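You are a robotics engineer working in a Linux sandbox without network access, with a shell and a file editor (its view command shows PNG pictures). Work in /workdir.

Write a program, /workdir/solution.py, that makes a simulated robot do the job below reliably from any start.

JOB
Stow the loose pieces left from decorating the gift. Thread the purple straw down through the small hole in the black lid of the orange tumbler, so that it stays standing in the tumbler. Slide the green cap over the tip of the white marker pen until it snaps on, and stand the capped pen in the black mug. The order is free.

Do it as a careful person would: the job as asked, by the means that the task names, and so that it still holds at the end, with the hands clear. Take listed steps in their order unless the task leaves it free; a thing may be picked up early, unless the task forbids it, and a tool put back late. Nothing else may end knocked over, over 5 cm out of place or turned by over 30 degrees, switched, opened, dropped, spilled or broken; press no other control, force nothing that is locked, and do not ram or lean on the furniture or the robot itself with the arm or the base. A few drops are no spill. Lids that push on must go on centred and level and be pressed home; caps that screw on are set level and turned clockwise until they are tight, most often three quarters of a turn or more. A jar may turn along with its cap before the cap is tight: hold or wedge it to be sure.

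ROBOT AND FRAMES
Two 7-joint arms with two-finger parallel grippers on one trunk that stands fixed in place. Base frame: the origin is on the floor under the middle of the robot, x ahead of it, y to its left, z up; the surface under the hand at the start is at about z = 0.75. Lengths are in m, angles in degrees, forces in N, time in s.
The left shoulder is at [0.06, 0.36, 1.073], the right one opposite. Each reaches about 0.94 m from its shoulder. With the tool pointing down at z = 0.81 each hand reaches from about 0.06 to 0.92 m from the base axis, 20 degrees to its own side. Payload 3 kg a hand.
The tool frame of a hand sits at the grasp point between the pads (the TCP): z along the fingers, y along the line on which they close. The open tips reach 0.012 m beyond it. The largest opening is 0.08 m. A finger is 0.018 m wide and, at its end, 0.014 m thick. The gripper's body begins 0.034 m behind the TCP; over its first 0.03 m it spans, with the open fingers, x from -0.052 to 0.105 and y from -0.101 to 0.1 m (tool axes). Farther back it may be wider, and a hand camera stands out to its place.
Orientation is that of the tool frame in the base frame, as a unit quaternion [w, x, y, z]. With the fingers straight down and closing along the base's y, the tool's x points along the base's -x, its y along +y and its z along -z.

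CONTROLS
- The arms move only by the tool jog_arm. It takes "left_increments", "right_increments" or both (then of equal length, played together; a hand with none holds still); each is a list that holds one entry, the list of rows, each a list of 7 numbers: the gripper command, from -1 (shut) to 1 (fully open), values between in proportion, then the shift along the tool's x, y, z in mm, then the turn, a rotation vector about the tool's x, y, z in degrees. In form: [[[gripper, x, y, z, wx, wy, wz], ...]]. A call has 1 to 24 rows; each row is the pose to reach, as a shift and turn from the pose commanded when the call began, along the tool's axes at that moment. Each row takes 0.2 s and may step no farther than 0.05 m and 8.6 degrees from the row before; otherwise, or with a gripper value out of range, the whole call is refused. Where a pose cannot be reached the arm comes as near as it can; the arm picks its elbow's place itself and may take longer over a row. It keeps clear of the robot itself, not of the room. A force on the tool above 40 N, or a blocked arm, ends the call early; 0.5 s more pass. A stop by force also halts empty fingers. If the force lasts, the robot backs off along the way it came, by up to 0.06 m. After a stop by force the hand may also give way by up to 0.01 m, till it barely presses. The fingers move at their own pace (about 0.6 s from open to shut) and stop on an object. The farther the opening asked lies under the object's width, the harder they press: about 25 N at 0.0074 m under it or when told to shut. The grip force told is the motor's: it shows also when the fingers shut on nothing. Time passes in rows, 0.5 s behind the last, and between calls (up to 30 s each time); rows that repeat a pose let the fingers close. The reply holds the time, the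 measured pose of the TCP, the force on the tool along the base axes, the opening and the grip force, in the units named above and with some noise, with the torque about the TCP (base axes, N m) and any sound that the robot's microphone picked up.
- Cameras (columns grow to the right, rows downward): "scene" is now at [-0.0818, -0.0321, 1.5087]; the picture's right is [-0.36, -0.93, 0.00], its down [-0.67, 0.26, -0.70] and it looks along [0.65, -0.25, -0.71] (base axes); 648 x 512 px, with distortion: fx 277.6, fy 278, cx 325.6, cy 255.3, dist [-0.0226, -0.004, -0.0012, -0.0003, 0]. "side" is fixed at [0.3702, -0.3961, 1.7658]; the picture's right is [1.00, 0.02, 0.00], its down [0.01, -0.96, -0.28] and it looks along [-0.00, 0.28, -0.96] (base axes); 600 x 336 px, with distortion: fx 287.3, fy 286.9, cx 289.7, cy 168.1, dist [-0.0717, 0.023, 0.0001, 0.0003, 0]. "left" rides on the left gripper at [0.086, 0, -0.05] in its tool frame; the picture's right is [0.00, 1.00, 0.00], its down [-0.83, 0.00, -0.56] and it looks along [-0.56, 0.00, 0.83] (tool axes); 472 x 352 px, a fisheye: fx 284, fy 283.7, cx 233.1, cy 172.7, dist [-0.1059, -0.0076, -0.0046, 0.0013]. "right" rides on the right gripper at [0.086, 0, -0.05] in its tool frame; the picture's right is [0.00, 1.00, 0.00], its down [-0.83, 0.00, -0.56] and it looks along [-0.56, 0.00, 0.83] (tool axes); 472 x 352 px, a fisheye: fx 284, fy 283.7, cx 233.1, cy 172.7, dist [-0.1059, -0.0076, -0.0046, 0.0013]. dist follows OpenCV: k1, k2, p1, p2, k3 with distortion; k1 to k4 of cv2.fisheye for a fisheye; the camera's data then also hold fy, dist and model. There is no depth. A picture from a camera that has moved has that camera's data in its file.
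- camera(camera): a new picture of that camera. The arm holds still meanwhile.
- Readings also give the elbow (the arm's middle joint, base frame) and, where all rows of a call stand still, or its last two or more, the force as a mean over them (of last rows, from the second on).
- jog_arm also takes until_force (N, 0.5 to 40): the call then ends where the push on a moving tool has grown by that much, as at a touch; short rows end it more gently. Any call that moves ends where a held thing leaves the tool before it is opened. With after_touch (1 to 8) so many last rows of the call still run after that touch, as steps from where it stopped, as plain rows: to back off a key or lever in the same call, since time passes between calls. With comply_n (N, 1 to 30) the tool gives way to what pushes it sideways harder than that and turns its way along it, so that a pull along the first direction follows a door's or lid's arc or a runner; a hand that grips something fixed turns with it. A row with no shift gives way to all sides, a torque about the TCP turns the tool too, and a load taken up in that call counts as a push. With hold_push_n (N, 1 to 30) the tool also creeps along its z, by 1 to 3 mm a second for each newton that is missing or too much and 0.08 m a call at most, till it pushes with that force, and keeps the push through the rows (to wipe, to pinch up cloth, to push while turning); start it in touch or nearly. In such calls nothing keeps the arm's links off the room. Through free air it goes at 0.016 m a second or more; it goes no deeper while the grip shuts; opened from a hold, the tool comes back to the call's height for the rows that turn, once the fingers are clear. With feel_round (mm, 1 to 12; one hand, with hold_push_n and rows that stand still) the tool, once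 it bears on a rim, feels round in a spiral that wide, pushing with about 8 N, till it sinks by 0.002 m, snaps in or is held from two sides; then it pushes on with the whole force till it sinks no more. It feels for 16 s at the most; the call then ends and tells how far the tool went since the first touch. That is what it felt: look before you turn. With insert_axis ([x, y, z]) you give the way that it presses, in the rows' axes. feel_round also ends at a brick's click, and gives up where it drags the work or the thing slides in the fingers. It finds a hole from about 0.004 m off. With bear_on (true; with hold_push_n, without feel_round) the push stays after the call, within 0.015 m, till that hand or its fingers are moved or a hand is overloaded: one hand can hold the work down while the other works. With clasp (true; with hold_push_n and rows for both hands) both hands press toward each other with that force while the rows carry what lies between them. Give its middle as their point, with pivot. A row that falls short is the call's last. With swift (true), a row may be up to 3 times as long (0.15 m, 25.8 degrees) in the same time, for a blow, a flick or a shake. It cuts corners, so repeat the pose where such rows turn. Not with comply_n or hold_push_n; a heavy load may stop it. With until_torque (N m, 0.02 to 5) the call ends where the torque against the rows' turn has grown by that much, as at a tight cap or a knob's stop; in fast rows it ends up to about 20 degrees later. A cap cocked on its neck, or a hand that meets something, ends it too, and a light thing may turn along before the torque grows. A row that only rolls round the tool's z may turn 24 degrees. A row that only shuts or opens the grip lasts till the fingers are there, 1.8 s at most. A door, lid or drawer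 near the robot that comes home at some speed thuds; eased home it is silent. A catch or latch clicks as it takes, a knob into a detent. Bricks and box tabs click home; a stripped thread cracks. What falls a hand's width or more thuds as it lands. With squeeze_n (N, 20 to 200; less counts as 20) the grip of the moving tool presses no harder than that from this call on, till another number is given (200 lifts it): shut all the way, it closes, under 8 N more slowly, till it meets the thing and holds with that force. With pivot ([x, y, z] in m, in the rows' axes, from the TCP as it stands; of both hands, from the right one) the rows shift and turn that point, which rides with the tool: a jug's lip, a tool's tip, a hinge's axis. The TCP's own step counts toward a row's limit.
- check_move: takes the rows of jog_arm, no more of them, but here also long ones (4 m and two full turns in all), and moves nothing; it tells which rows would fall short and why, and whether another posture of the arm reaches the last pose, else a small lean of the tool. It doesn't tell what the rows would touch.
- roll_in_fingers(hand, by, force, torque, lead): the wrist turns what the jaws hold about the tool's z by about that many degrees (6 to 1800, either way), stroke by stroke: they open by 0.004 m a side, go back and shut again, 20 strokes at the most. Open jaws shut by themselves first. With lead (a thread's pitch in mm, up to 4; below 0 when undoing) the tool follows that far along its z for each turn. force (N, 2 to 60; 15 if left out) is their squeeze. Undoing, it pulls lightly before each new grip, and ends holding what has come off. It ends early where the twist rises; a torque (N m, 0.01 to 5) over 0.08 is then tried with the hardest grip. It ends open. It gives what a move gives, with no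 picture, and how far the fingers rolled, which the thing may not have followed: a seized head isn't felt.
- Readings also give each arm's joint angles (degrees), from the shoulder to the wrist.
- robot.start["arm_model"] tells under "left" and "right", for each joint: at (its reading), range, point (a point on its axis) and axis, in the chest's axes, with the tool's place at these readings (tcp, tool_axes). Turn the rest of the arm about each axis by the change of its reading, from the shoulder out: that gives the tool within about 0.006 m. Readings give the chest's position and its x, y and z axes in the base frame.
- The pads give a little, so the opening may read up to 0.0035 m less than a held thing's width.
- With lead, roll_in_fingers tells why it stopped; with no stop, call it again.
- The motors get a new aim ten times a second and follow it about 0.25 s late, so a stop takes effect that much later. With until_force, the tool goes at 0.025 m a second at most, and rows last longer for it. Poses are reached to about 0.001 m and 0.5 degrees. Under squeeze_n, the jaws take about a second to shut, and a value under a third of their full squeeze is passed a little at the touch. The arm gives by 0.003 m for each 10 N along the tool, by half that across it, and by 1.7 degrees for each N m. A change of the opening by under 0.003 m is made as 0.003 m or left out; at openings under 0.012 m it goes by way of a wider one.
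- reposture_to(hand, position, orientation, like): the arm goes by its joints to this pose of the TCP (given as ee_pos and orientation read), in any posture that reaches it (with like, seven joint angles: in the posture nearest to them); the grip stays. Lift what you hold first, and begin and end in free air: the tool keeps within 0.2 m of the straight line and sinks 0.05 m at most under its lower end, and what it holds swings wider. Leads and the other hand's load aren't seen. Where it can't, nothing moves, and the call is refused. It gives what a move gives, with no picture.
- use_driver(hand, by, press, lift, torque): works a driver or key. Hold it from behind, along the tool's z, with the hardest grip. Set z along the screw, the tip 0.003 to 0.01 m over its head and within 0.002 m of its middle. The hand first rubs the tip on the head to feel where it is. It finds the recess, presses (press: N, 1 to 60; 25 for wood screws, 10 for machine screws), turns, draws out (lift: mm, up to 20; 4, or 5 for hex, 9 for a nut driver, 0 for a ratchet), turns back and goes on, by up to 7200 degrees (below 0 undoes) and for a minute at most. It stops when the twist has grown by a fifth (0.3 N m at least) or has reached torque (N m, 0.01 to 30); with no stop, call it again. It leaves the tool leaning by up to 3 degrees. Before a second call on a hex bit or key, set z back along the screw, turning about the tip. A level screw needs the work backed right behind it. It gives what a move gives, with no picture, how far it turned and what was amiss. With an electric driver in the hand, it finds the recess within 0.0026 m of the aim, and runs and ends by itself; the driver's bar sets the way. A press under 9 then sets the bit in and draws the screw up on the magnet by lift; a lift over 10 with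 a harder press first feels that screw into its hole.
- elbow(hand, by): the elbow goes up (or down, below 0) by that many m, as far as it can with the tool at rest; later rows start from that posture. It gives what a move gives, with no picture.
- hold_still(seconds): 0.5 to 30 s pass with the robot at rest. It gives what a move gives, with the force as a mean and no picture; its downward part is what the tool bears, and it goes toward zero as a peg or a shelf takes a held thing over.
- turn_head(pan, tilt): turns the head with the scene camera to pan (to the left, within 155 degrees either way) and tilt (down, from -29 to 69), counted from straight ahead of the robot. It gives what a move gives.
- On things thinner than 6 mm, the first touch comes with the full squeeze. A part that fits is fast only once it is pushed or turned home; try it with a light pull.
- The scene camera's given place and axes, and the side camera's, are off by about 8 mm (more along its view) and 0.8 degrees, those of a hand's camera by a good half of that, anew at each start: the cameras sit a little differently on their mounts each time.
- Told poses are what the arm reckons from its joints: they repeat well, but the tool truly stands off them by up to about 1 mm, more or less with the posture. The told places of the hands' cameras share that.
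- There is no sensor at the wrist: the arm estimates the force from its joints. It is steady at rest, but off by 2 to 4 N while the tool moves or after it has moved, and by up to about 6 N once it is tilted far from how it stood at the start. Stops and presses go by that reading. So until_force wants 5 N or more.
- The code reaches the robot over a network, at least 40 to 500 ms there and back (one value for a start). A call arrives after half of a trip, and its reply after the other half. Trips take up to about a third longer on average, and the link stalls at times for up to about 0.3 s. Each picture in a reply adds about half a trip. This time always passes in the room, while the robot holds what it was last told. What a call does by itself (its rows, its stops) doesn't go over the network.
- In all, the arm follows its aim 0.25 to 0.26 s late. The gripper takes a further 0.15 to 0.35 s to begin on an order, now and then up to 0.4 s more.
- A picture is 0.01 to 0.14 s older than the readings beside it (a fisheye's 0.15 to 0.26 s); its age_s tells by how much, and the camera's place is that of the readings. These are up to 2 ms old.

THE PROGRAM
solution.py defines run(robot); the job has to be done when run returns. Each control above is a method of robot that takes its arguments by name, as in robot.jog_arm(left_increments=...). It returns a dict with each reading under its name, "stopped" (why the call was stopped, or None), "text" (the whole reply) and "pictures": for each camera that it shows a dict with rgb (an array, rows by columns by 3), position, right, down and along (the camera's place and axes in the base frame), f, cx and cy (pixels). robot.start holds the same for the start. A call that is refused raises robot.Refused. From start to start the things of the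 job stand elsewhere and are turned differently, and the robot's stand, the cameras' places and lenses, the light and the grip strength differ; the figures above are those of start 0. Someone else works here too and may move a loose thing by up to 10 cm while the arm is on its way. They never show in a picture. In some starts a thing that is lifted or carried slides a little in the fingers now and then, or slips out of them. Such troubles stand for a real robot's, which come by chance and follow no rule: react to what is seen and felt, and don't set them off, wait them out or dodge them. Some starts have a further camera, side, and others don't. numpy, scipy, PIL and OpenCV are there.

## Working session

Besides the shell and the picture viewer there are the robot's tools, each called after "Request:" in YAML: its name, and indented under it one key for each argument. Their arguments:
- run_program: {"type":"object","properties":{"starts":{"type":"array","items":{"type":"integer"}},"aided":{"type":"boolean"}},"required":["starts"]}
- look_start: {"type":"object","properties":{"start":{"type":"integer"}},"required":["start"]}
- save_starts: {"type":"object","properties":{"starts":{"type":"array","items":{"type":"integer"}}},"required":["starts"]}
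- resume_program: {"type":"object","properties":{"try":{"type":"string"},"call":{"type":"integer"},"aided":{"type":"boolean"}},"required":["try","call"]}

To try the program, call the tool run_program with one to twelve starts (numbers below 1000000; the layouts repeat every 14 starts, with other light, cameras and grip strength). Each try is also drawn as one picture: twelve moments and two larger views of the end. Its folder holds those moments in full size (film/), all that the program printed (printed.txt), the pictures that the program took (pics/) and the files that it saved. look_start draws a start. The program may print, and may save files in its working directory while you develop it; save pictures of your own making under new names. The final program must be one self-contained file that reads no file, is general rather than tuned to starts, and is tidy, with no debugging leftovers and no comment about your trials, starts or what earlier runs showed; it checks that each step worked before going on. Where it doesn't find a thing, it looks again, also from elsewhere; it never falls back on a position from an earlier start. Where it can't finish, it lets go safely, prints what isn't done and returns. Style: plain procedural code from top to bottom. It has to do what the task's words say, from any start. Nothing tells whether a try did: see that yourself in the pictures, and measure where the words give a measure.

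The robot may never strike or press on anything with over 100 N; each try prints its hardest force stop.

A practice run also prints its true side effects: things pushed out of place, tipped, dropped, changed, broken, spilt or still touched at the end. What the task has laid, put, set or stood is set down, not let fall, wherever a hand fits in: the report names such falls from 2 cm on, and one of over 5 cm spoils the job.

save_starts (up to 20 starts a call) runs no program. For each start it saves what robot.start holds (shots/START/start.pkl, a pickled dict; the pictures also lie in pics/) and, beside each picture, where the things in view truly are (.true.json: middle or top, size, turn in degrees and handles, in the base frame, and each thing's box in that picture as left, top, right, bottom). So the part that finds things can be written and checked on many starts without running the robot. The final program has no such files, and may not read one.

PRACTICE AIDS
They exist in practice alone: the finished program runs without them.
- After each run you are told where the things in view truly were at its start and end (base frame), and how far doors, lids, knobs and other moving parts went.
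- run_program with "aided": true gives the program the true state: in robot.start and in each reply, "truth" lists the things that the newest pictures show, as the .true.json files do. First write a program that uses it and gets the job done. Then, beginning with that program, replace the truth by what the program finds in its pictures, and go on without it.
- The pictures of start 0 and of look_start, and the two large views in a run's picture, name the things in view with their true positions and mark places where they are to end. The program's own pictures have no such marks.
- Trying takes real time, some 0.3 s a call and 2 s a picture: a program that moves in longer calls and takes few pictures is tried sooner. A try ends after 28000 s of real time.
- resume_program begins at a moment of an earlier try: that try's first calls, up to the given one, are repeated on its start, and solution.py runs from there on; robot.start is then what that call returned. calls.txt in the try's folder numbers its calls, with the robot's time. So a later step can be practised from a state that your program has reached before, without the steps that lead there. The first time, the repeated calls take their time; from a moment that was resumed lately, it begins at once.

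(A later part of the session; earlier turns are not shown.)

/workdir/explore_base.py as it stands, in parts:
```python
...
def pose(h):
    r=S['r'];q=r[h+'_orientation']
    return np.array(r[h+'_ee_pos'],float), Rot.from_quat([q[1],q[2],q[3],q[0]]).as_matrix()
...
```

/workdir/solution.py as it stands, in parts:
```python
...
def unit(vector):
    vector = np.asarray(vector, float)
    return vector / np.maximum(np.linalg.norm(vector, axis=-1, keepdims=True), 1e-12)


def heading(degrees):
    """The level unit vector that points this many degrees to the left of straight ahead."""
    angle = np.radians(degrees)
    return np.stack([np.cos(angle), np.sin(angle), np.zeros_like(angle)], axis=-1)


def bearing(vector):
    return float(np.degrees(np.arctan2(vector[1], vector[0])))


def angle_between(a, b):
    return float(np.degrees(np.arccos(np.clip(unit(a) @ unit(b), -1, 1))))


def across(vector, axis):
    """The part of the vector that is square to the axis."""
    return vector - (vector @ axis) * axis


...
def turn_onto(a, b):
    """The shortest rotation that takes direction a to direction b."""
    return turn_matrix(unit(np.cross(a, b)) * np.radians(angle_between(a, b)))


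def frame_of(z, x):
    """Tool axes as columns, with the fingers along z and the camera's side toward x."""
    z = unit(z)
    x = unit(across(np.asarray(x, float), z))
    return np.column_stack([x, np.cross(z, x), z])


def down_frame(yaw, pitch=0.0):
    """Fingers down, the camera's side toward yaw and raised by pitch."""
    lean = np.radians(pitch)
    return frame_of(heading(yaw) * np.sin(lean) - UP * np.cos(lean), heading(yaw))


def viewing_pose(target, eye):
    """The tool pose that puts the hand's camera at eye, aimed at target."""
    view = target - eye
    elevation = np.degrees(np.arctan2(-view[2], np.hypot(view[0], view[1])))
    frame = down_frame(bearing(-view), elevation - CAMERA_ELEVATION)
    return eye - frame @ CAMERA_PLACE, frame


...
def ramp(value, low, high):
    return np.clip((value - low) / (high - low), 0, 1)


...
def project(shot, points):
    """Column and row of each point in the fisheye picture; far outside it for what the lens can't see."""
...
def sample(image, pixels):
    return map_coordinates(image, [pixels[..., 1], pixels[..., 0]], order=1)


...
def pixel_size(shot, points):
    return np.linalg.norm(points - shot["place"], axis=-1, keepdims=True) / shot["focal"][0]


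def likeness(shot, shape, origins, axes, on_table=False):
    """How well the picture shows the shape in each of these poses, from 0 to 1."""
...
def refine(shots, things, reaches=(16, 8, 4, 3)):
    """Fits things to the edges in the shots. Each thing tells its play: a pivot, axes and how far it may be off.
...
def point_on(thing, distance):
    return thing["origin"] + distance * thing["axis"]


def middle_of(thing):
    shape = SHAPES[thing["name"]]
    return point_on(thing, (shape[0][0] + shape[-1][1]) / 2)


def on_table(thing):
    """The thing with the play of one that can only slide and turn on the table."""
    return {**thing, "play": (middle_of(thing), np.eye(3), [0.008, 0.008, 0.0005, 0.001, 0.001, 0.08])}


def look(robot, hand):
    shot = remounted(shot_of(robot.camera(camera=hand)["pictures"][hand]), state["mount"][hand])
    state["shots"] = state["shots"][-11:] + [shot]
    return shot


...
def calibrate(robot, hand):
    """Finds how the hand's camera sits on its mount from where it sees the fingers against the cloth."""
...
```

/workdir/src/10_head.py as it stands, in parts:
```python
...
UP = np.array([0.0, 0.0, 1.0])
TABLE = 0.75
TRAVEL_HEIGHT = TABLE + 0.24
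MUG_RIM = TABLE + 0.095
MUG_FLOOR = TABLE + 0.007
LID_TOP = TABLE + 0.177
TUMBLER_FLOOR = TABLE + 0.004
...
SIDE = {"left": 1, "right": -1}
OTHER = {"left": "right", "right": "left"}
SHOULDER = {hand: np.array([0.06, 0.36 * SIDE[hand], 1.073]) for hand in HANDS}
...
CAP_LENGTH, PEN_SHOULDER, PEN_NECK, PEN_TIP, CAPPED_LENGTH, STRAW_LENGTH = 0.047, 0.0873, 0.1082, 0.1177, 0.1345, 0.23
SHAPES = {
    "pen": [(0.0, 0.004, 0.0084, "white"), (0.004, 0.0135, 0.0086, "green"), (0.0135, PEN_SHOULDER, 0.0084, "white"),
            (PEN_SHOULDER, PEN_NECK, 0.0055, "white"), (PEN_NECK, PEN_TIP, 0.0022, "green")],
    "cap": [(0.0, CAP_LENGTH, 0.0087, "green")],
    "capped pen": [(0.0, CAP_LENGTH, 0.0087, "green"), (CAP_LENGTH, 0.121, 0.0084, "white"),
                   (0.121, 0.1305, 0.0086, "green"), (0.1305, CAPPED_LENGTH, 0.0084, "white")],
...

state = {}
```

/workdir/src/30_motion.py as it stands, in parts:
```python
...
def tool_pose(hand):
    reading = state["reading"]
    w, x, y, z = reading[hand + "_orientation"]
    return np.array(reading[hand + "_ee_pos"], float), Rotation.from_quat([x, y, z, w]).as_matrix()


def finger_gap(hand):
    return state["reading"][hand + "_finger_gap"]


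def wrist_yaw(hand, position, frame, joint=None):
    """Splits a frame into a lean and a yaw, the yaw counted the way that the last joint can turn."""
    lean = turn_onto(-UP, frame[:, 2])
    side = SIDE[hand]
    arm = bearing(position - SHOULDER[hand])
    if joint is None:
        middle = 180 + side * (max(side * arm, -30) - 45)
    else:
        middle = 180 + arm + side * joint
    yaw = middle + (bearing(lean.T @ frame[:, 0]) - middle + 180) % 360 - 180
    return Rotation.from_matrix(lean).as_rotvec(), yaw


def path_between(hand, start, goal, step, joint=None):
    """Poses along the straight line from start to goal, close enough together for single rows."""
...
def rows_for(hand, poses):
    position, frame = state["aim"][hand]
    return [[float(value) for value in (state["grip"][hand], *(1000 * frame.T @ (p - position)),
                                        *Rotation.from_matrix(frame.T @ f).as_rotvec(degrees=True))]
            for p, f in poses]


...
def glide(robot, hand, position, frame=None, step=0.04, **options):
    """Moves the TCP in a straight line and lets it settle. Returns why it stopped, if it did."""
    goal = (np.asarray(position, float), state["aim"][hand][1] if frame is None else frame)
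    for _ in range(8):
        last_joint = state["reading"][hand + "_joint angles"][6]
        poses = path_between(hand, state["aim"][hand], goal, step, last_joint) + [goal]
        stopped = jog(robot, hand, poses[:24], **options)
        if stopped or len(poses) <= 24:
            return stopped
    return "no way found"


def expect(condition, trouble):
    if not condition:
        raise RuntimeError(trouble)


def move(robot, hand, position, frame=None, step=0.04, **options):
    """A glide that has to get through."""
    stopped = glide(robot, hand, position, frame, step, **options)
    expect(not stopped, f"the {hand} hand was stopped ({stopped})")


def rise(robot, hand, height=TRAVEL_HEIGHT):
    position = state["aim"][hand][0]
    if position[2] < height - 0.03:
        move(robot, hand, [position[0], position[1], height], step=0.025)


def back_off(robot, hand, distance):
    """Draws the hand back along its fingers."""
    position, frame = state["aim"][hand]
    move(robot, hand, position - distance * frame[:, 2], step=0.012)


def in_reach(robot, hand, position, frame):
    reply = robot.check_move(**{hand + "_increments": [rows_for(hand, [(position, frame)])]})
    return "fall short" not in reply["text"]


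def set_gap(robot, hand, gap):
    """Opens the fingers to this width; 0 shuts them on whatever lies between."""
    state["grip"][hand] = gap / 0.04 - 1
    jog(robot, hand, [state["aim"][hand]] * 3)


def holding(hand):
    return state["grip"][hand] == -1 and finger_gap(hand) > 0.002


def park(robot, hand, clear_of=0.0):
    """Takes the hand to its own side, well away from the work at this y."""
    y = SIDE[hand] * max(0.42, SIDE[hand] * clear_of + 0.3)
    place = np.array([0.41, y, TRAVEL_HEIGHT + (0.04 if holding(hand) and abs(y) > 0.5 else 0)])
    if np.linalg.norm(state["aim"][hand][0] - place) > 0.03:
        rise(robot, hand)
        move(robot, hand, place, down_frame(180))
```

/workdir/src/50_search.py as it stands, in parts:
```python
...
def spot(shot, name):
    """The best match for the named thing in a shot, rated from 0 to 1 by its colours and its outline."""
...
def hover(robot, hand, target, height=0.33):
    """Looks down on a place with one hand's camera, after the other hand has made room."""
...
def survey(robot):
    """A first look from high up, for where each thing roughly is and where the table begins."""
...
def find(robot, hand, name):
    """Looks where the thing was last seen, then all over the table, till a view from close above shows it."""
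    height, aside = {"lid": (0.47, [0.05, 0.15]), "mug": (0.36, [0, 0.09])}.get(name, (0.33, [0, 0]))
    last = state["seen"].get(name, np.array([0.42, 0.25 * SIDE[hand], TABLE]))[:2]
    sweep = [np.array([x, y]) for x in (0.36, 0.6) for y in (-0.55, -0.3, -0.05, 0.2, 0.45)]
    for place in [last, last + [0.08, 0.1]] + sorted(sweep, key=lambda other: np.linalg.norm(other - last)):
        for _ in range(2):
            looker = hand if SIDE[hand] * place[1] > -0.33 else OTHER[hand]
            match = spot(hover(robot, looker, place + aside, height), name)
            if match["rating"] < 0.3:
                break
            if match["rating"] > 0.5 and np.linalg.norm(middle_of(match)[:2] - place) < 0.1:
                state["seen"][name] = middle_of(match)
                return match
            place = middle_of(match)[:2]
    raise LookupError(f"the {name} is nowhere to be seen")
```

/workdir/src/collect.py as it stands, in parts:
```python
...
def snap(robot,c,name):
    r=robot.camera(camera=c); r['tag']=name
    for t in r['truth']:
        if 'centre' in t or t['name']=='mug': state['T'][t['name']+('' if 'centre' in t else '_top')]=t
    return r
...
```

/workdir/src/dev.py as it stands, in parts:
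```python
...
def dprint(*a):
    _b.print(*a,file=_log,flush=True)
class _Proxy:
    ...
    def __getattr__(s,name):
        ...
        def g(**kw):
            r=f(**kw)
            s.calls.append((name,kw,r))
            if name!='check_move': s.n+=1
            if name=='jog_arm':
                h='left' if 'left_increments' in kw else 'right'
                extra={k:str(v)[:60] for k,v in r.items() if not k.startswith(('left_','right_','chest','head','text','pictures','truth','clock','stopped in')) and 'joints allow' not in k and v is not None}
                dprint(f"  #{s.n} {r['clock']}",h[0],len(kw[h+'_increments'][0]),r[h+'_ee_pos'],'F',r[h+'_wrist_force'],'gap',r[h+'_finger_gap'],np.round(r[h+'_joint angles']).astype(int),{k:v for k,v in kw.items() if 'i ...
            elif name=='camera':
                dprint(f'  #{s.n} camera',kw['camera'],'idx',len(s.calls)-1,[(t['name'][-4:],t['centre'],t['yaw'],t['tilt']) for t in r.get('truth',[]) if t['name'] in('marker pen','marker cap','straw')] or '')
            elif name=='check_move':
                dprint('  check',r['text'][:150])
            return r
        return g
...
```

```bash
cd /workdir && python3 - <<'E'
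s=open('src/30_motion.py').read()
a=s.index('def in_reach'); b=s.index('def set_gap')
s=s[:a]+'''def in_reach(robot, hand, position, frame):
    """Whether the hand can get above this pose and then straight down to it."""
    above = (np.array([position[0], position[1], TRAVEL_HEIGHT]), frame)
    way = path_between(hand, state["aim"][hand], above, 0.04, last_joint(hand))[3::4] + [above, (position, frame)]
    return "fall short" not in robot.check_move(**{hand + "_increments": [rows_for(hand, way)]})["text"]


'''+s[b:]
s=s.replace('''        last_joint = state["reading"][hand + "_joint angles"][6]
        poses = path_between(hand, state["aim"][hand], goal, step, last_joint) + [goal]''','''        poses = path_between(hand, state["aim"][hand], goal, step, last_joint(hand)) + [goal]''')
s=s.replace('''def wrist_yaw''','''def last_joint(hand):
    return state["reading"][hand + "_joint angles"][6]


def wrist_yaw''')
open('src/30_motion.py','w').write(s)
E
cat > src/60_grasp.py <<'E'


# ------------------------------------------------- picking up and laying down

def length_of(thing):
    return SHAPES[thing["name"]][-1][1]


def reversed_rod(thing):
    return {**thing, "origin": point_on(thing, length_of(thing)), "axis": -thing["axis"]}


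def placed(thing, position, frame):
    """A thing that is given in a tool's axes, in the base frame."""
    return {**thing, "origin": position + frame @ thing["origin"], "axis": frame @ thing["axis"]}


def in_hand(hand):
    """What the hand holds, with the play that flat pads leave it."""
    position, frame = tool_pose(hand)
    return {**placed(state["held"][hand], position, frame), "play": (position, frame, [0.005, 0.001, 0.005, 0.015, 0.12, 0.015])}


def note_held(hand, thing):
    position, frame = tool_pose(hand)
    state["held"][hand] = {"name": thing["name"], "origin": frame.T @ (thing["origin"] - position), "axis": frame.T @ thing["axis"]}


def note_gripped(hand, thing):
    """Notes a thing that the jaws have just shut on, and so drawn into their middle plane."""
    note_held(hand, thing)
    held = state["held"][hand]
    distance = -held["origin"] @ held["axis"]
    axis = unit(held["axis"] * [1, 0, 1])
    held.update(origin=point_on(held, distance) * [1, 0, 1] - distance * axis, axis=axis)


def obstruction(points, thing=None):
    """How many points of each group no recent picture shows to be free, with only cloth or the thing behind them."""
    free = np.zeros(points.shape[:-1])
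    for shot in state["shots"]:
        bare = shot["bare"].copy()
        if thing:
            line = project(shot, point_on(thing, np.linspace(0, length_of(thing), 12)[:, None]))
            width = 2 * (SHAPES[thing["name"]][0][2] + 0.004) / pixel_size(shot, middle_of(thing))[0]
            cv2.polylines(bare, [np.int32(line[line[:, 0] > -100])], False, 1.0, int(width) + 1)
        free = np.maximum(free, sample(bare, project(shot, points)))
    return np.sum((free < 0.5) & (points[..., 0] > state["edge"] + 0.04), axis=-1)


def gripper_points(position, frame):
    """Points round the lower part of a gripper and its camera, with a little room to spare."""
    body = [(x, y) for x in (-0.035, 0, 0.035) for y in np.linspace(-0.11, 0.11, 21)]
    body += [(x, y) for x in (-0.055, 0.05, 0.07, 0.09, 0.11) for y in (-0.028, 0, 0.028)]
    fingers = [(x, y, 0.003) for x in (-0.01, 0, 0.01) for y in (-0.033, -0.026, -0.018, 0.018, 0.026, 0.033)]
    return position + np.array([(x, y, z) for x, y in body for z in (-0.032, -0.09)] + fingers) @ frame.T


def effort(poses, thing=None):
    """For each (hand, position, frame): 0 if it is easy, more where the arm strains or something is in the way."""
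    strain = []
    for hand, position, frame in poses:
        arm = position - 0.21 * frame[:, 2] - SHOULDER[hand]
        reach = np.hypot(arm[0], arm[1])
        joint = SIDE[hand] * (wrist_yaw(hand, position, frame)[1] - 180 - bearing(arm))
        overturn = max(joint - 119, -209 - joint)
        strain.append(30 * (ramp(reach, 0.315, 0.295) + ramp(reach, 0.76, 0.8) + ramp(overturn, 37, 47))
                      + ramp(reach, 0.37, 0.31) + ramp(overturn, -20, 30))
    return np.array(strain) + 1.5 * obstruction(np.array([gripper_points(*pose[1:]) for pose in poses]), thing)


def working_grasps(thing):
    """The grasps that the job can go on from, each as (cost, hand, position, frame, thing)."""
    name = thing["name"]
    if thing["axis"][2] < -0.9:
        return [(abs(yaw - 180) / 90, "left", point_on(thing, CAP_GRIP), down_frame(yaw), thing) for yaw in range(0, 360, 15)]
    if name == "straw":
        return [(0, "right", point_on(way, GRIP[name]) + 0.008 * UP, down_frame(bearing(way["axis"]), -7), way)
                for way in (thing, reversed_rod(thing))]
    return [((askew / 13) ** 2, "right", point_on(thing, GRIP[name]) + 0.004 * UP, down_frame(bearing(thing["axis"]) + askew), thing)
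            for askew in range(-24, 25, 8)]


def passing_grasps(thing):
    """Grasps that only serve to carry the thing to a better place."""
    if thing["axis"][2] < -0.9:
        return [(DETOUR, "right", point_on(thing, CAP_GRIP), down_frame(yaw), thing) for yaw in range(0, 360, 30)]
    end = PEN_SHOULDER if thing["name"] == "pen" else length_of(thing)
    return [(DETOUR + 20 * abs(distance - end / 2) + (turn / 13) ** 2, hand,
             point_on(thing, distance) * [1, 1, 0] + (TABLE + 0.012) * UP, down_frame(bearing(thing["axis"]) + way + turn), thing)
            for hand in HANDS for distance in np.linspace(0.012, end - 0.012, 9) for way in (0, 180) for turn in (-16, 0, 16)]


def touch_down(robot, hand, position):
    """Lowers the hand toward a height where its fingertips would meet the table, till something touches."""
    stopped = glide(robot, hand, [position[0], position[1], TABLE + 0.007], step=0.0025, until_force=7)
    expect(stopped, "the table isn't where it should be")


def pick_up(robot, thing):
    """Takes the thing by the easiest grasp. Returns the hand and whether the job can go on from that grasp."""
    working = working_grasps(thing)
    grasps = working + passing_grasps(thing)
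    costs = np.array([grasp[0] + 100 * holding(grasp[1]) for grasp in grasps]) + effort([grasp[1:4] for grasp in grasps], thing)
    choice = next((index for index in np.argsort(costs)[:30] if costs[index] < 40 and in_reach(robot, *grasps[index][1:4])), None)
    expect(choice is not None, f"no hand can get at the {thing['name']}")
    _, hand, position, frame, thing = grasps[choice]
    dprint("grasp", thing["name"], hand, choice, len(working), position, bearing(frame[:, 0]), costs[choice], np.round(costs[:len(working)], 1))

    park(robot, OTHER[hand], position[1])
    state["grip"][hand] = 0.036 / 0.04 - 1
    move(robot, hand, [position[0], position[1], TRAVEL_HEIGHT], frame)
    move(robot, hand, position + 0.085 * UP, step=0.025)
    closer, = refine([look(robot, hand)], [on_table(thing)], (24, 12, 6, 3))
    dprint("closer", middle_of(closer) - middle_of(thing), closer["shares"])
    expect(closer["shares"][0] > 0.45, f"the {thing['name']} has been moved")
    turn = turn_onto(thing["axis"], closer["axis"])
    position, frame = closer["origin"] + turn @ (position - thing["origin"]), turn @ frame

    move(robot, hand, position + 0.045 * UP, frame)
    if thing["axis"][2] < -0.9:
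        move(robot, hand, position, step=0.005, until_force=8)
    else:
        move(robot, hand, position + 0.008 * UP, step=0.005, until_force=8)
        touch_down(robot, hand, position)
    set_gap(robot, hand, 0)
    note_gripped(hand, closer)
    if abs(finger_gap(hand) - 2 * SHAPES[thing["name"]][0][2] + 0.001) > 0.003:
        set_gap(robot, hand, 0.036)
    expect(holding(hand), f"the fingers missed the {thing['name']}")
    rise(robot, hand)
    return hand, choice < len(working)


def lay_down(robot, hand):
    """Sets the held thing down on bare cloth, where and how it is easy to take up again."""
    held = state["held"][hand]
    upright = abs(held["axis"][2]) > 0.8
    pitch = 0 if upright else np.clip(np.degrees(np.arctan(held["axis"][2] / held["axis"][0])), -10, 25)
    hanging = max(0.012, *(down_frame(0, pitch)[2] @ -point_on(held, end) for end in (0, length_of(held))))
    here, facing = state["aim"][hand]
    poses = [(hand, np.array([x, y, TABLE + hanging]), down_frame(yaw, pitch)) for x in (0.37, 0.43, 0.49)
             for y in np.arange(-0.45, 0.46, 0.05) for yaw in range(0, 360, 30) if abs(y - here[1]) < 0.35]
    laid = [placed(held, *pose[1:]) for pose in poses]
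    lines = np.array([point_on(thing, np.linspace(-0.02, length_of(held) + 0.02, 14)[:, None]) for thing in laid])
    lines[..., 2] = TABLE + 0.01
    costs = effort(poses) + [5 * np.linalg.norm(position[:2] - here[:2]) + angle_between(frame[:, 0], facing[:, 0]) / 120
                             for _, position, frame in poses]
    costs += 30 * ramp(lines[..., 0].min(axis=1) - state["edge"], 0.1, 0.02)
    costs += sum(obstruction(lines + 0.02 * heading(way)) for way in (0, 90, 180, 270))
    order = np.argsort(costs)[:80]
    for index in order:
        grasps = working_grasps(laid[index])
        costs[index] += np.min([grasp[0] for grasp in grasps] + effort([grasp[1:4] for grasp in grasps]))
    choice = next((index for index in order[np.argsort(costs[order])][:20] if in_reach(robot, *poses[index])), None)
    expect(choice is not None, f"there is no place for the {held['name']}")
    _, position, frame = poses[choice]
    dprint("lay", held, position, bearing(frame[:, 0]), costs[choice])

    park(robot, OTHER[hand], position[1])
    rise(robot, hand)
    move(robot, hand, [position[0], position[1], max(TRAVEL_HEIGHT, state["aim"][hand][0][2])], frame)
    move(robot, hand, position + 0.06 * UP, step=0.025)
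    touch_down(robot, hand, position)
    state["seen"][held["name"]] = middle_of(in_hand(hand))
    set_gap(robot, hand, 0.04)
    rise(robot, hand)


def fetch(robot, hand, name):
    """Gets the named thing into a grasp that the job can go on from, by way of a better place if need be."""
    for _ in range(3):
        taker, ready = pick_up(robot, find(robot, hand, name))
        if ready:
            return
        lay_down(robot, taker)
    raise RuntimeError(f"the {name} can't be gripped as it has to be")


def track(shots, hand):
    """A rough search for the held thing, in case it has slid or swung between the pads."""
    thing = in_hand(hand)
    pivot, frame, _ = thing["play"]
    shape = [(0.0, 0.06, 0.004, "purple")] if thing["name"] == "straw" else SHAPES[thing["name"]]
    grid = np.meshgrid(np.arange(-45.0, 46), [-1.2, 0, 1.2], np.arange(-0.03, 0.031, 0.003), np.arange(-0.008, 0.009, 0.004))
    swing, skew, slide, shift = (values.reshape(-1, 1) for values in grid)
    sideways = np.cross(frame[:, 1], thing["axis"])
    turns = Rotation.from_rotvec(swing * frame[:, 1] + skew * sideways, degrees=True)
    origins = pivot + turns.apply(thing["origin"] - pivot + slide * thing["axis"] + shift * sideways)
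    axes = turns.apply(thing["axis"])
    scores = sum(likeness(shot, shape, origins, axes) for shot in shots)
    best = np.argmax(scores - (np.abs(swing) / 400 + np.abs(skew) / 50 + 3 * np.abs(slide) + 6 * np.abs(shift))[:, 0])
    return {**thing, "origin": origins[best], "axis": axes[best]}


def measure_held(robot, lookers, search=True):
    """Looks with these hands' cameras at how the things sit in the fingers."""
    shots = [look(robot, hand) for hand in lookers]
    holders = [hand for hand in HANDS if holding(hand)]
    things = refine(shots, [track(shots, hand) if search else in_hand(hand) for hand in holders], (24, 12, 6, 3))
    for hand, thing in zip(holders, things):
        note_held(hand, thing)
        dprint("held", hand, state["held"][hand], thing["shares"])
        expect(thing["shares"].max() > 0.35, f"the {thing['name']} can't be made out in the fingers")


def steer(robot, hand, distance, place, direction=None, step=0.004, **options):
    """Brings the point at this distance along the held thing to a place, and the thing's axis to a direction."""
    thing, position = in_hand(hand), tool_pose(hand)[0]
    askew = direction is not None and angle_between(thing["axis"], direction) > 0.7
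    turn = turn_onto(thing["axis"], direction) if askew else np.eye(3)
    shift = place - turn @ (point_on(thing, distance) - position) - position
    aim = state["aim"][hand]
    stopped = glide(robot, hand, aim[0] + shift, turn @ aim[1], step, **options)
    expect(holding(hand), f"the {thing['name']} slipped out")
    return stopped


def line_up(robot, hand, distance, place, direction):
    """Steers till the arm's own readings put the point on the line through place along direction."""
    for _ in range(4):
        if np.linalg.norm(across(point_on(in_hand(hand), distance) - place, direction)) < 0.0004:
            break
        steer(robot, hand, distance, place, until_force=7)
E
cat > src/70_pen.py <<'E'


# ----------------------------------------------------------------- the pen

def hold_out(robot, way):
    """The right hand holds its thing out toward the left one, slanting upward, beside the tumbler."""
    lid = state["seen"].get("lid", np.array([0.45, 0.0, LID_TOP]))
    place = np.array([np.clip(lid[0] - 0.02, 0.39, 0.47), np.clip(lid[1] + 0.2, 0.1, 0.3), TABLE + (0.2 if way > 0 else 0.23)])
    frame = frame_of([0, 1, -1], way * SLANT)
    park(robot, "left", place[1])
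    rise(robot, "right")
    move(robot, "right", place + 0.03 * UP, frame)
    move(robot, "right", place, turn_onto(frame @ state["held"]["right"]["axis"], way * SLANT) @ frame)
    move(robot, "left", place + 0.19 * SLANT, frame_of(-SLANT, [-1, 0, 0]))


def bring_cap(robot, distance, step=0.004, **options):
    """Puts the cap's mouth on the pen's axis, at this distance from the pen's tail."""
    pen = in_hand("right")
    stopped = steer(robot, "left", CAP_LENGTH, point_on(pen, distance), -pen["axis"], step, **options)
    expect(holding("right"), "the pen slipped out")
    return stopped


def mouth_offset():
    """Where the cap's mouth is: how far along the pen, and how far off its axis."""
    pen = in_hand("right")
    offset = point_on(in_hand("left"), CAP_LENGTH) - pen["origin"]
    return offset @ pen["axis"], np.linalg.norm(across(offset, pen["axis"]))


def room_between_hands():
    """The space left between the left gripper's body and the right one's camera once the cap is home."""
    pen, cap = state["held"]["right"], state["held"]["left"]
    body = PEN_SHOULDER + point_on(cap, CAP_LENGTH) @ cap["axis"] + 0.037
    return body - (np.array([0.105, 0, -0.055]) - pen["origin"]) @ pen["axis"]


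def slide_cap_on(robot):
    """Both hands' cameras watch the joint, from two sides, while the cap goes over the nib and the neck."""
    hold_out(robot, 1)
    measure_held(robot, HANDS)
    dprint("room", room_between_hands())
    for hand, sound in (("left", abs(state["held"]["left"]["axis"][0]) < 0.35), ("right", room_between_hands() > 0.002)):
        if not sound:
            park(robot, "left")
            lay_down(robot, hand)
        expect(sound, "a part has slid too far in the fingers")
    bring_cap(robot, PEN_TIP + 0.02, step=0.015)
    bring_cap(robot, PEN_TIP + 0.005, until_force=8)
    measure_held(robot, HANDS)
    dprint("mouth", mouth_offset())
    bring_cap(robot, PEN_TIP + 0.003, until_force=8)
    for _ in range(7):
        bring_cap(robot, PEN_NECK + 0.003, until_force=8)
        measure_held(robot, HANDS, search=False)
        dprint("mouth", mouth_offset())
        if mouth_offset()[1] < 0.0015:
            pen = in_hand("right")
            line_up(robot, "left", CAP_LENGTH, point_on(pen, PEN_NECK + 0.002), pen["axis"])
            steer(robot, "left", CAP_LENGTH, point_on(pen, PEN_SHOULDER), step=0.002, until_force=8)
            dprint("pushed", mouth_offset())
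            if mouth_offset()[0] < PEN_NECK - 0.01:
                state["capped"] = True
                return
    raise RuntimeError("the cap won't go over the pen's neck")


def press_cap_home(robot):
    """Pushes the cap on in short steps till it is heard to snap."""
    for _ in range(6):
        if "snap" not in state["heard"]:
            glide(robot, "left", state["aim"]["left"][0] + 0.003 * in_hand("left")["axis"], step=0.001, until_force=14)
            expect(holding("left") and holding("right"), "a part slipped out")
    expect("snap" in state["heard"], "the cap didn't snap on")
    state["snapped"] = True


def leave_pen_to_left_hand(robot):
    state["held"]["left"]["name"] = "capped pen" if state["capped"] else "cap"
    set_gap(robot, "right", 0.04)
    back_off(robot, "right", 0.07)
    park(robot, "right")


def hand_over(robot):
    """The left hand takes the cap, with or without the pen in it, end on from the right hand."""
    state["grip"]["left"] = 0.034 / 0.04 - 1
    hold_out(robot, -1)
    for distance in (-0.06, -0.02):
        measure_held(robot, HANDS)
        thing = in_hand("right")
        move(robot, "left", point_on(thing, distance), frame_of(thing["axis"], [-1, 0, 0]), step=0.015)
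    measure_held(robot, HANDS, search=False)
    thing = in_hand("right")
    move(robot, "left", point_on(thing, -0.015), frame_of(thing["axis"], [-1, 0, 0]))
    move(robot, "left", point_on(thing, CAP_GRIP), step=0.004, until_force=8)
    set_gap(robot, "left", 0)
    note_gripped("left", thing)
    if finger_gap("left") < 0.014:
        set_gap(robot, "left", 0.034)
    expect(holding("left"), "the left hand missed the cap")
    if state["capped"] and not state["snapped"]:
        press_cap_home(robot)
    leave_pen_to_left_hand(robot)


def take_cap(robot):
    """A standing cap is taken from above; one that lies is picked up by the right hand and passed on."""
    if holding("right") and state["held"]["right"]["name"] == "pen":
        lay_down(robot, "right")
    if not holding("right"):
        fetch(robot, "left", "capped pen" if state["capped"] else "cap")
    if holding("right"):
        hand_over(robot)


def stands_in(shot, name, foot, radius, tilt):
    """How well a shot shows the top of the named thing, with its foot within radius of a place and leaning up to tilt."""
    grid = np.meshgrid(np.linspace(0, radius, 4), np.arange(0.0, 360, 30), np.linspace(0, tilt, 14), np.arange(0.0, 360, 8))
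    off, off_way, lean, lean_way = (values.ravel() for values in grid)
    axes = heading(lean_way) * np.sin(np.radians(lean))[:, None] + UP * np.cos(np.radians(lean))[:, None]
    tops = foot + off[:, None] * heading(off_way) + axes * SHAPES[name][-1][1]
    _, _, width, colour = SHAPES[name][0]
    return likeness(shot, [(0.0, 0.04, width, colour)], tops, -axes).max()


def pen_is_in_mug(robot):
    mug = state["seen"]["mug"]
    scores = []
    for aside in (0.07, -0.07):
        shot = hover(robot, "left", mug + [0, aside, 0], 0.38)
        scores.append(stands_in(shot, "capped pen", mug * [1, 1, 0] + MUG_FLOOR * UP, 0.028, 36))
    dprint("in mug", scores)
    return min(scores) > 0.7


def stand_pen_in_mug(robot):
    """Lowers the pen to the mug's floor, opens, and leaves sideways so that the pen can't come along."""
    if "mug" not in state["seen"]:
        find(robot, "left", "mug")
    for _ in range(5):
        mug = state["seen"]["mug"]
        poses = [("left", mug + 0.038 * UP, down_frame(yaw)) for yaw in (180, 160, 200, 135, 225, 110, 250)]
        frame = poses[np.argmin(effort(poses) + 0.5 * np.arange(len(poses)))][2]
        move(robot, "left", mug + 0.15 * UP, frame, step=0.03)
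        shot = look(robot, "left")
        pen, = refine([shot], [track([shot], "left")], (24, 12, 6, 3))
        expect(pen["shares"][0] > 0.35, "the pen can't be made out in the fingers")
        note_held("left", pen)
        match = spot(shot, "mug")
        dprint("mug", match, state["held"]["left"], pen["shares"])
        if match["rating"] < 0.35:
            find(robot, "left", "mug")
            continue
        state["seen"]["mug"] = match["origin"]
        if np.linalg.norm(match["origin"] - mug) < 0.015:
            break
    else:
        raise RuntimeError("the mug doesn't stay in view")
    centre = state["seen"]["mug"] * [1, 1, 0]
    steer(robot, "left", CAPPED_LENGTH, centre + (MUG_RIM + 0.015) * UP, -UP)
    touched = steer(robot, "left", CAPPED_LENGTH, centre + (MUG_FLOOR - 0.008) * UP, step=0.005, until_force=7)
    dprint("tail", point_on(in_hand("left"), CAPPED_LENGTH), touched)
    expect(touched and point_on(in_hand("left"), CAPPED_LENGTH)[2] < MUG_FLOOR + 0.012, "the pen didn't reach the mug's floor")
    set_gap(robot, "left", 0.06)
    position, frame = state["aim"]["left"]
    move(robot, "left", position + 0.065 * frame[:, 0], step=0.008)
    look(robot, "left")
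    rise(robot, "left")


def stow_pen(robot):
    if not holding("left"):
        if state["snapped"] and not holding("right") and "mug" in state["seen"] and pen_is_in_mug(robot):
            return
        take_cap(robot)
    if not state["snapped"]:
        if not holding("right"):
            fetch(robot, "right", "pen")
        slide_cap_on(robot)
        press_cap_home(robot)
        leave_pen_to_left_hand(robot)
    stand_pen_in_mug(robot)
    expect(pen_is_in_mug(robot), "the pen isn't in the mug")
E
cat > src/80_straw.py <<'E'


# --------------------------------------------------------------- the straw

def view_lid(robot, way):
    """The left hand's camera looks at the lid from this side, from above and well clear of the straw."""
    hole = state["seen"]["lid"]
    glide(robot, "left", *viewing_pose(hole + 0.02 * UP, hole + 0.18 * UP + 0.21 * heading(way)))
    return look(robot, "left")


def straw_is_in_tumbler(robot, ways):
    scores = []
    for way in ways:
        shot = view_lid(robot, way)
        lid = spot(shot, "lid")
        foot = lid["origin"] * [1, 1, 0] + TUMBLER_FLOOR * UP if lid["rating"] > 0.4 else None
        scores.append(0 if foot is None else stands_in(shot, "straw", foot, 0.004, 3))
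    dprint("in tumbler", scores)
    return min(scores) > 0.6


def hold_straw_upright(robot):
    """Carries the straw over the tumbler, hanging from the level right hand. Returns the way that the hand points."""
    hole = state["seen"]["lid"]
    yaw = next((yaw for yaw in (90, 105) if np.linalg.norm((hole - 0.22 * heading(yaw) - SHOULDER["right"])[:2]) > 0.31), 120)
    park(robot, "left")
    move(robot, "right", [max(hole[0], 0.42), hole[1] - 0.28, TABLE + 0.3], down_frame(yaw))
    move(robot, "right", hole - 0.15 * heading(yaw) + 0.25 * UP, down_frame(yaw, 83))
    steer(robot, "right", 0.0, hole + 0.035 * UP, UP, step=0.025)
    return yaw


def measure_straw(shots):
    """Fits the straw and the lid together in both shots. Returns how far the tip is from over the hole."""
    lid = max((spot(shot, "lid") for shot in shots), key=lambda match: match["rating"])
    expect(lid["rating"] > 0.4, "the lid isn't in view")
    straw, lid = refine(shots, [track(shots, "right"), on_table(lid)], (10, 5, 3, 3))
    dprint("straw", straw["origin"], straw["axis"], straw["shares"], "lid", lid["origin"], lid["shares"], lid["rating"])
    state["seen"]["lid"] = lid["origin"]
    expect(straw["shares"].min() > 0.15, "the straw isn't in view")
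    note_held("right", straw)
    return np.linalg.norm((straw["origin"] - lid["origin"])[:2])


def thread_straw(robot, ways):
    """Lines the tip up over the hole from two sides, and goes down once it is seen to have gone in."""
    for _ in range(8):
        ways.reverse()
        off = measure_straw([view_lid(robot, way) for way in ways])
        hole, straw = state["seen"]["lid"], in_hand("right")
        if off > 0.002 or angle_between(straw["axis"], UP) > 1.2 or straw["origin"][2] > hole[2] + 0.015:
            steer(robot, "right", 0.0, hole + 0.025 * UP, UP, step=0.01) if off > 0.008 else None
            steer(robot, "right", 0.0, hole + 0.009 * UP, UP, until_force=7)
            continue
        steer(robot, "right", 0.0, hole + 0.004 * UP, step=0.002, until_force=7)
        line_up(robot, "right", 0.0, hole + 0.004 * UP, UP)
        dprint("tip", in_hand("right")["origin"] - hole)
        blocked = steer(robot, "right", 0.0, hole - 0.014 * UP, step=0.0015, until_force=6)
        if not blocked and straw_passes_hole(robot):
            return
        steer(robot, "right", 0.0, in_hand("right")["origin"] * [1, 1, 0] + (hole[2] + 0.012) * UP)
    raise RuntimeError("the straw won't go into the hole")


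def straw_passes_hole(robot):
    shot = look(robot, "left")
    hole = state["seen"]["lid"]
    straw, lid = refine([shot], [in_hand("right"), on_table({"name": "lid", "origin": hole, "axis": UP})], (12, 6, 3))
    crossing = point_on(straw, (hole[2] - straw["origin"][2]) / straw["axis"][2])
    sideways = unit(np.cross(UP, hole - shot["place"]))
    dprint("passes", (crossing - lid["origin"]) @ sideways, lid["origin"] - hole, straw["shares"], lid["shares"])
    return (straw["shares"][0] > 0.12 and lid["shares"][0] > 0.4 and abs((crossing - lid["origin"]) @ sideways) < 0.003
            and np.linalg.norm(lid["origin"] - hole) < 0.01)


def lower_straw(robot):
    """Down to the tumbler's floor, or as far as the gripper stays clear of the lid; then the hand opens and leaves."""
    hole = state["seen"]["lid"] * [1, 1, 0]
    steer(robot, "right", 0.0, hole + (LID_TOP - 0.08) * UP, step=0.005, until_force=7)
    expect(straw_passes_hole(robot), "the straw is not in the hole")
    lowest = in_hand("right")["origin"][2] - (tool_pose("right")[0][2] - LID_TOP - 0.031)
    steer(robot, "right", 0.0, hole + max(TUMBLER_FLOOR, lowest) * UP, step=0.005, until_force=7)
    dprint("bottom", in_hand("right")["origin"], lowest)
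    expect(in_hand("right")["origin"][2] < TUMBLER_FLOOR + 0.04, "the straw is stuck")
    set_gap(robot, "right", 0.024)
    back_off(robot, "right", 0.07)
    rise(robot, "right", TABLE + 0.3)


def stow_straw(robot):
    ways = [70, 130]
    if not holding("right"):
        untwist(robot, "right")
        find(robot, "left", "lid")
        if state["threaded"] and straw_is_in_tumbler(robot, ways):
            return
        fetch(robot, "right", "straw")
    yaw = hold_straw_upright(robot)
    ways = [yaw - 20, yaw + 40]
    thread_straw(robot, ways)
    state["threaded"] = True
    lower_straw(robot)
    expect(straw_is_in_tumbler(robot, ways[::-1]), "the straw doesn't stand in the tumbler")
E
cat > src/90_run.py <<'E'


# ----------------------------------------------------------------- the job

def untwist(robot, hand):
    """Brings an arm whose elbow has swung far round back to its usual posture, at its own side."""
    park(robot, hand)
    joints = state["reading"][hand + "_joint angles"]
    if max(abs(joints[0]), abs(joints[2])) > 35:
        position, frame = state["aim"][hand]
        x, y, z, w = Rotation.from_matrix(frame).as_quat()
        try:
            state["reading"] = robot.reposture_to(hand=hand, position=[float(value) for value in position],
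                                                  orientation=[float(value) for value in (w, x, y, z)],
                                                  like=[0, -15, 0, 145, 0, 50, 0])
        except robot.Refused:
            state["reading"] = robot.elbow(hand=hand, by=0.2)
        state["aim"][hand] = tool_pose(hand)


def regroup(robot):
    """After a setback: notes what was lost, takes the hands apart, and lifts them straight up."""
    state["reading"] = robot.hold_still(seconds=1)
    for hand in HANDS:
        if state["grip"][hand] == -1 and not holding(hand):
            state["seen"][state["held"][hand]["name"]] = tool_pose(hand)[0]
            set_gap(robot, hand, 0.04)
    together = np.linalg.norm(tool_pose("left")[0] - tool_pose("right")[0]) < 0.2
    if together and holding("left") and holding("right") and state["snapped"]:
        leave_pen_to_left_hand(robot)
    elif together and not (holding("right") and state["held"]["right"]["name"] == "straw"):
        state["capped"] = state["snapped"] or (state["capped"] and not holding("left"))
        back_off(robot, "left", 0.08)
    if holding("right") and state["held"]["right"]["name"] == "straw" and abs(in_hand("right")["axis"][2]) > 0.8:
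        rise(robot, "right", TABLE + 0.45)
    for hand in HANDS:
        rise(robot, hand, TABLE + 0.27)


def attempt(robot, step):
    """Runs a step. Tells whether it went through, and prints why if it didn't."""
    try:
        step(robot)
        return True
    except (RuntimeError, robot.Refused) as trouble:
        print("Setback:", trouble)
        return False


def get_ready(robot):
    for hand in HANDS:
        calibrate(robot, hand)
    survey(robot)


def empty_hands(robot):
    for hand in HANDS:
        if holding(hand):
            lay_down(robot, hand)


def withdraw(robot):
    for hand in HANDS:
        rise(robot, hand, TABLE + 0.3)
        park(robot, hand)


def run(robot):
    state.update(reading=robot.start, heard="", shots=[], seen={}, held={}, edge=0.25,
                 capped=False, snapped=False, threaded=False,
                 grip={hand: 1.0 for hand in HANDS}, mount={hand: np.zeros(6) for hand in HANDS})
    state["aim"] = {hand: tool_pose(hand) for hand in HANDS}
    attempt(robot, get_ready)
    for job, failure in ((stow_pen, "the capped pen is not in the mug"), (stow_straw, "the straw is not in the tumbler")):
        for _ in range(TRIES):
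            if attempt(robot, job):
                break
            attempt(robot, regroup)
        else:
            print("Not done:", failure)
            attempt(robot, empty_hands)
    attempt(robot, withdraw)
E
python3 - <<'E'
s=open('src/10_head.py').read()
s=s.replace('''state = {}''','''# Where the fingers take each thing, counted along its shape: the left hand end on, the right hand across.
CAP_GRIP = 0.009
GRIP = {"pen": 0.0355, "cap": 0.037, "capped pen": 0.058, "straw": 0.209}
SLANT = np.array([0.0, 1.0, 1.0]) / np.sqrt(2)
DETOUR = 6.0
TRIES = 3

state = {}''')
open('src/10_head.py','w').write(s)
s=open('src/50_search.py').read()
s=s.replace('raise LookupError','raise RuntimeError')
open('src/50_search.py','w').write(s)
s=open('src/dev.py').read()
s=s.replace("""            elif name=='check_move':
                dprint('  check',r['text'][:150])""","""            elif name=='check_move':
                dprint('  check',r['text'][:150])
            else: dprint(f'  #{s.n}',name,kw,r.get('right_joint angles'))""")
s=s.replace("{k:v for k,v in kw.items() if 'incr' not in k} or '',extra or '')","{k:v for k,v in kw.items() if 'incr' not in k} or '',extra or '')")
open('src/dev.py','w').write(s)
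E
cat > build.sh <<'E'
#!/bin/bash
cd /workdir; cat src/[1-9]*.py src/dev.py "$@" > solution.py && python3 -c "import solution"
E
chmod +x build.sh; ./build.sh; python3 -m pyflakes solution.py 2>&1 | head
```

```text
python3.13: No module named pyflakes
```

Request:
run_program:
  starts: [3,2]
  aided: true

```text
start 3: the program ran to its end; ended at 212 s after 106 calls; force stops 0; side effects: none; picture: runs/009_start3/film.png
truly, at the start (base frame, m): straw middle [0.477, -0.378, 0.754], turned 135.0 degrees; straw hole top [0.45, -0.05, 0.754], turned -100.0 degrees; marker pen middle [0.399, 0.179, 0.758], turned 1.0 degrees; mug top [0.567, 0.256, 0.757], turned -179.0 degrees; pouch of peanut butter cups middle [0.655, -0.225, 0.847], turned -112.0 degrees; tumbler lid middle [0.45, -0.05, 0.92], turned -90.0 degrees; mug middle [0.549, 0.255, 0.797], turned -179.0 degrees; candy corn plush toy middle [0.753, 0.192, 0.894]; marker cap middle [0.417, 0.21, 0.773], turned -90.0 degrees; black bath bomb box middle [0.748, 0.152, 0.804], turned -79.0 degrees; pouch of crispy chocolates middle [0.8, -0.315, 0.845], turned -102.0 degrees; halloween tumbler middle [0.45, -0.05, 0.836], turned -90.0 degrees; wooden gift tag middle [0.59, 0.375, 0.752], turned -82.0 degrees; navy box lid middle [0.856, 0.166, 0.862], turned -78.0 degrees; bath bomb box flap middle [0.773, 0.028, 0.803], turned to 0.0 degrees (shut 0.0, open 150.0); wooden gift tag middle [0.67, 0.4, 0.752], turned -140.0 degrees
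truly, at the end (base frame, m): straw middle [0.45, -0.05, 0.869], turned 122.0 degrees; straw hole top [0.45, -0.05, 0.754], turned -100.0 degrees; marker pen middle [0.568, 0.255, 0.816], turned -58.0 degrees; mug top [0.567, 0.256, 0.757], turned -179.0 degrees; marker cap middle [0.568, 0.255, 0.868], turned -70.0 degrees; mug middle [0.549, 0.255, 0.797], turned -179.0 degrees; wooden gift tag middle [0.59, 0.375, 0.752], turned -82.0 degrees; pouch of peanut butter cups middle [0.655, -0.225, 0.847], turned -112.0 degrees; wooden gift tag middle [0.67, 0.4, 0.752], turned -140.0 degrees; tumbler lid middle [0.45, -0.05, 0.92], turned -90.0 degrees; wrapped peanut butter cup middle [0.664, -0.596, 0.762], turned 70.0 degrees; wrapped peanut butter cup middle [0.648, -0.637, 0.762], turned 110.0 degrees; candy bowl middle [0.68, -0.625, 0.781], turned -90.0 degrees; halloween tumbler middle [0.45, -0.05, 0.836], turned -90.0 degrees; wrapped peanut butter cup middle [0.702, -0.6, 0.762], turned 30.0 degrees; wrapped peanut butter cup middle [0.683, -0.629, 0.762], turned -90.0 degrees
truly, parts that move: bath bomb box flap turns from 0 (shut) to 150 (open) degrees: 0 at the start, 0 to 0 on the way, 0 at the end

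start 2: the program ran to its end; ended at 246 s after 126 calls; force stops 0; side effects: none; picture: runs/009_start2/film.png
truly, at the start (base frame, m): straw middle [0.37, -0.263, 0.754], turned 73.0 degrees; straw hole top [0.45, 0.0, 0.754], turned -100.0 degrees; marker pen middle [0.399, 0.229, 0.758], turned 1.0 degrees; mug top [0.558, 0.226, 0.757], turned -160.0 degrees; tumbler lid middle [0.45, 0.0, 0.92], turned -90.0 degrees; pouch of peanut butter cups middle [0.655, -0.175, 0.847], turned -112.0 degrees; halloween tumbler middle [0.45, 0.0, 0.836], turned -90.0 degrees; candy corn plush toy middle [0.753, 0.242, 0.894]; mug middle [0.541, 0.22, 0.797], turned -160.0 degrees; black bath bomb box middle [0.748, 0.202, 0.804], turned -79.0 degrees; navy box lid middle [0.856, 0.216, 0.862], turned -78.0 degrees; marker cap middle [0.417, 0.26, 0.773], turned -90.0 degrees; pouch of crispy chocolates middle [0.8, -0.265, 0.845], turned -102.0 degrees; wooden gift tag middle [0.59, 0.425, 0.752], turned -82.0 degrees; wooden gift tag middle [0.67, 0.45, 0.752], turned -140.0 degrees; bath bomb box flap middle [0.773, 0.078, 0.803], turned to 0.0 degrees (shut 0.0, open 150.0)
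truly, at the end (base frame, m): straw middle [0.45, 0.0, 0.869], turned 6.0 degrees; straw hole top [0.45, 0.0, 0.754], turned -100.0 degrees; marker pen middle [0.399, 0.229, 0.758], turned 1.0 degrees; mug top [0.562, 0.227, 0.757], turned -160.0 degrees; marker cap middle [0.43, 0.449, 0.773], turned -90.0 degrees; wooden gift tag middle [0.59, 0.425, 0.752], turned -82.0 degrees; mug middle [0.545, 0.221, 0.797], turned -160.0 degrees; wooden gift tag middle [0.67, 0.45, 0.752], turned -140.0 degrees; wrapped peanut butter cup middle [0.664, -0.546, 0.762], turned 70.0 degrees; wrapped peanut butter cup middle [0.648, -0.587, 0.762], turned 110.0 degrees; candy bowl middle [0.68, -0.575, 0.781], turned -90.0 degrees; pouch of peanut butter cups middle [0.655, -0.175, 0.847], turned -112.0 degrees; wrapped peanut butter cup middle [0.683, -0.579, 0.762], turned -90.0 degrees; wrapped peanut butter cup middle [0.702, -0.55, 0.762], turned 30.0 degrees; wrapped peanut butter cup middle [0.691, -0.609, 0.762], turned -50.0 degrees; candy jar lid middle [0.8, -0.45, 0.862], turned -90.0 degrees
truly, parts that move: bath bomb box flap turns from 0 (shut) to 150 (open) degrees: 0 at the start, 0 to 0 on the way, 0 at the end
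Setback: the right hand was stopped (stopped in row 6 (right hand): the force on the tool changed by as much as was asked; the commanded pose now lies on the row's line, as far along as the tool got)
Setback: the right hand was stopped (stopped in row 6 (right hand): the force on the tool changed by as much as was asked; the commanded pose now lies on the row's line, as far along as the tool got)
Setback: the right hand was stopped (stopped in row 6 (right hand): the force on the tool changed by as much as was asked; the commanded pose now lies on the row's line, as far along as the tool got)
Not done: the capped pen is not in the mug
```

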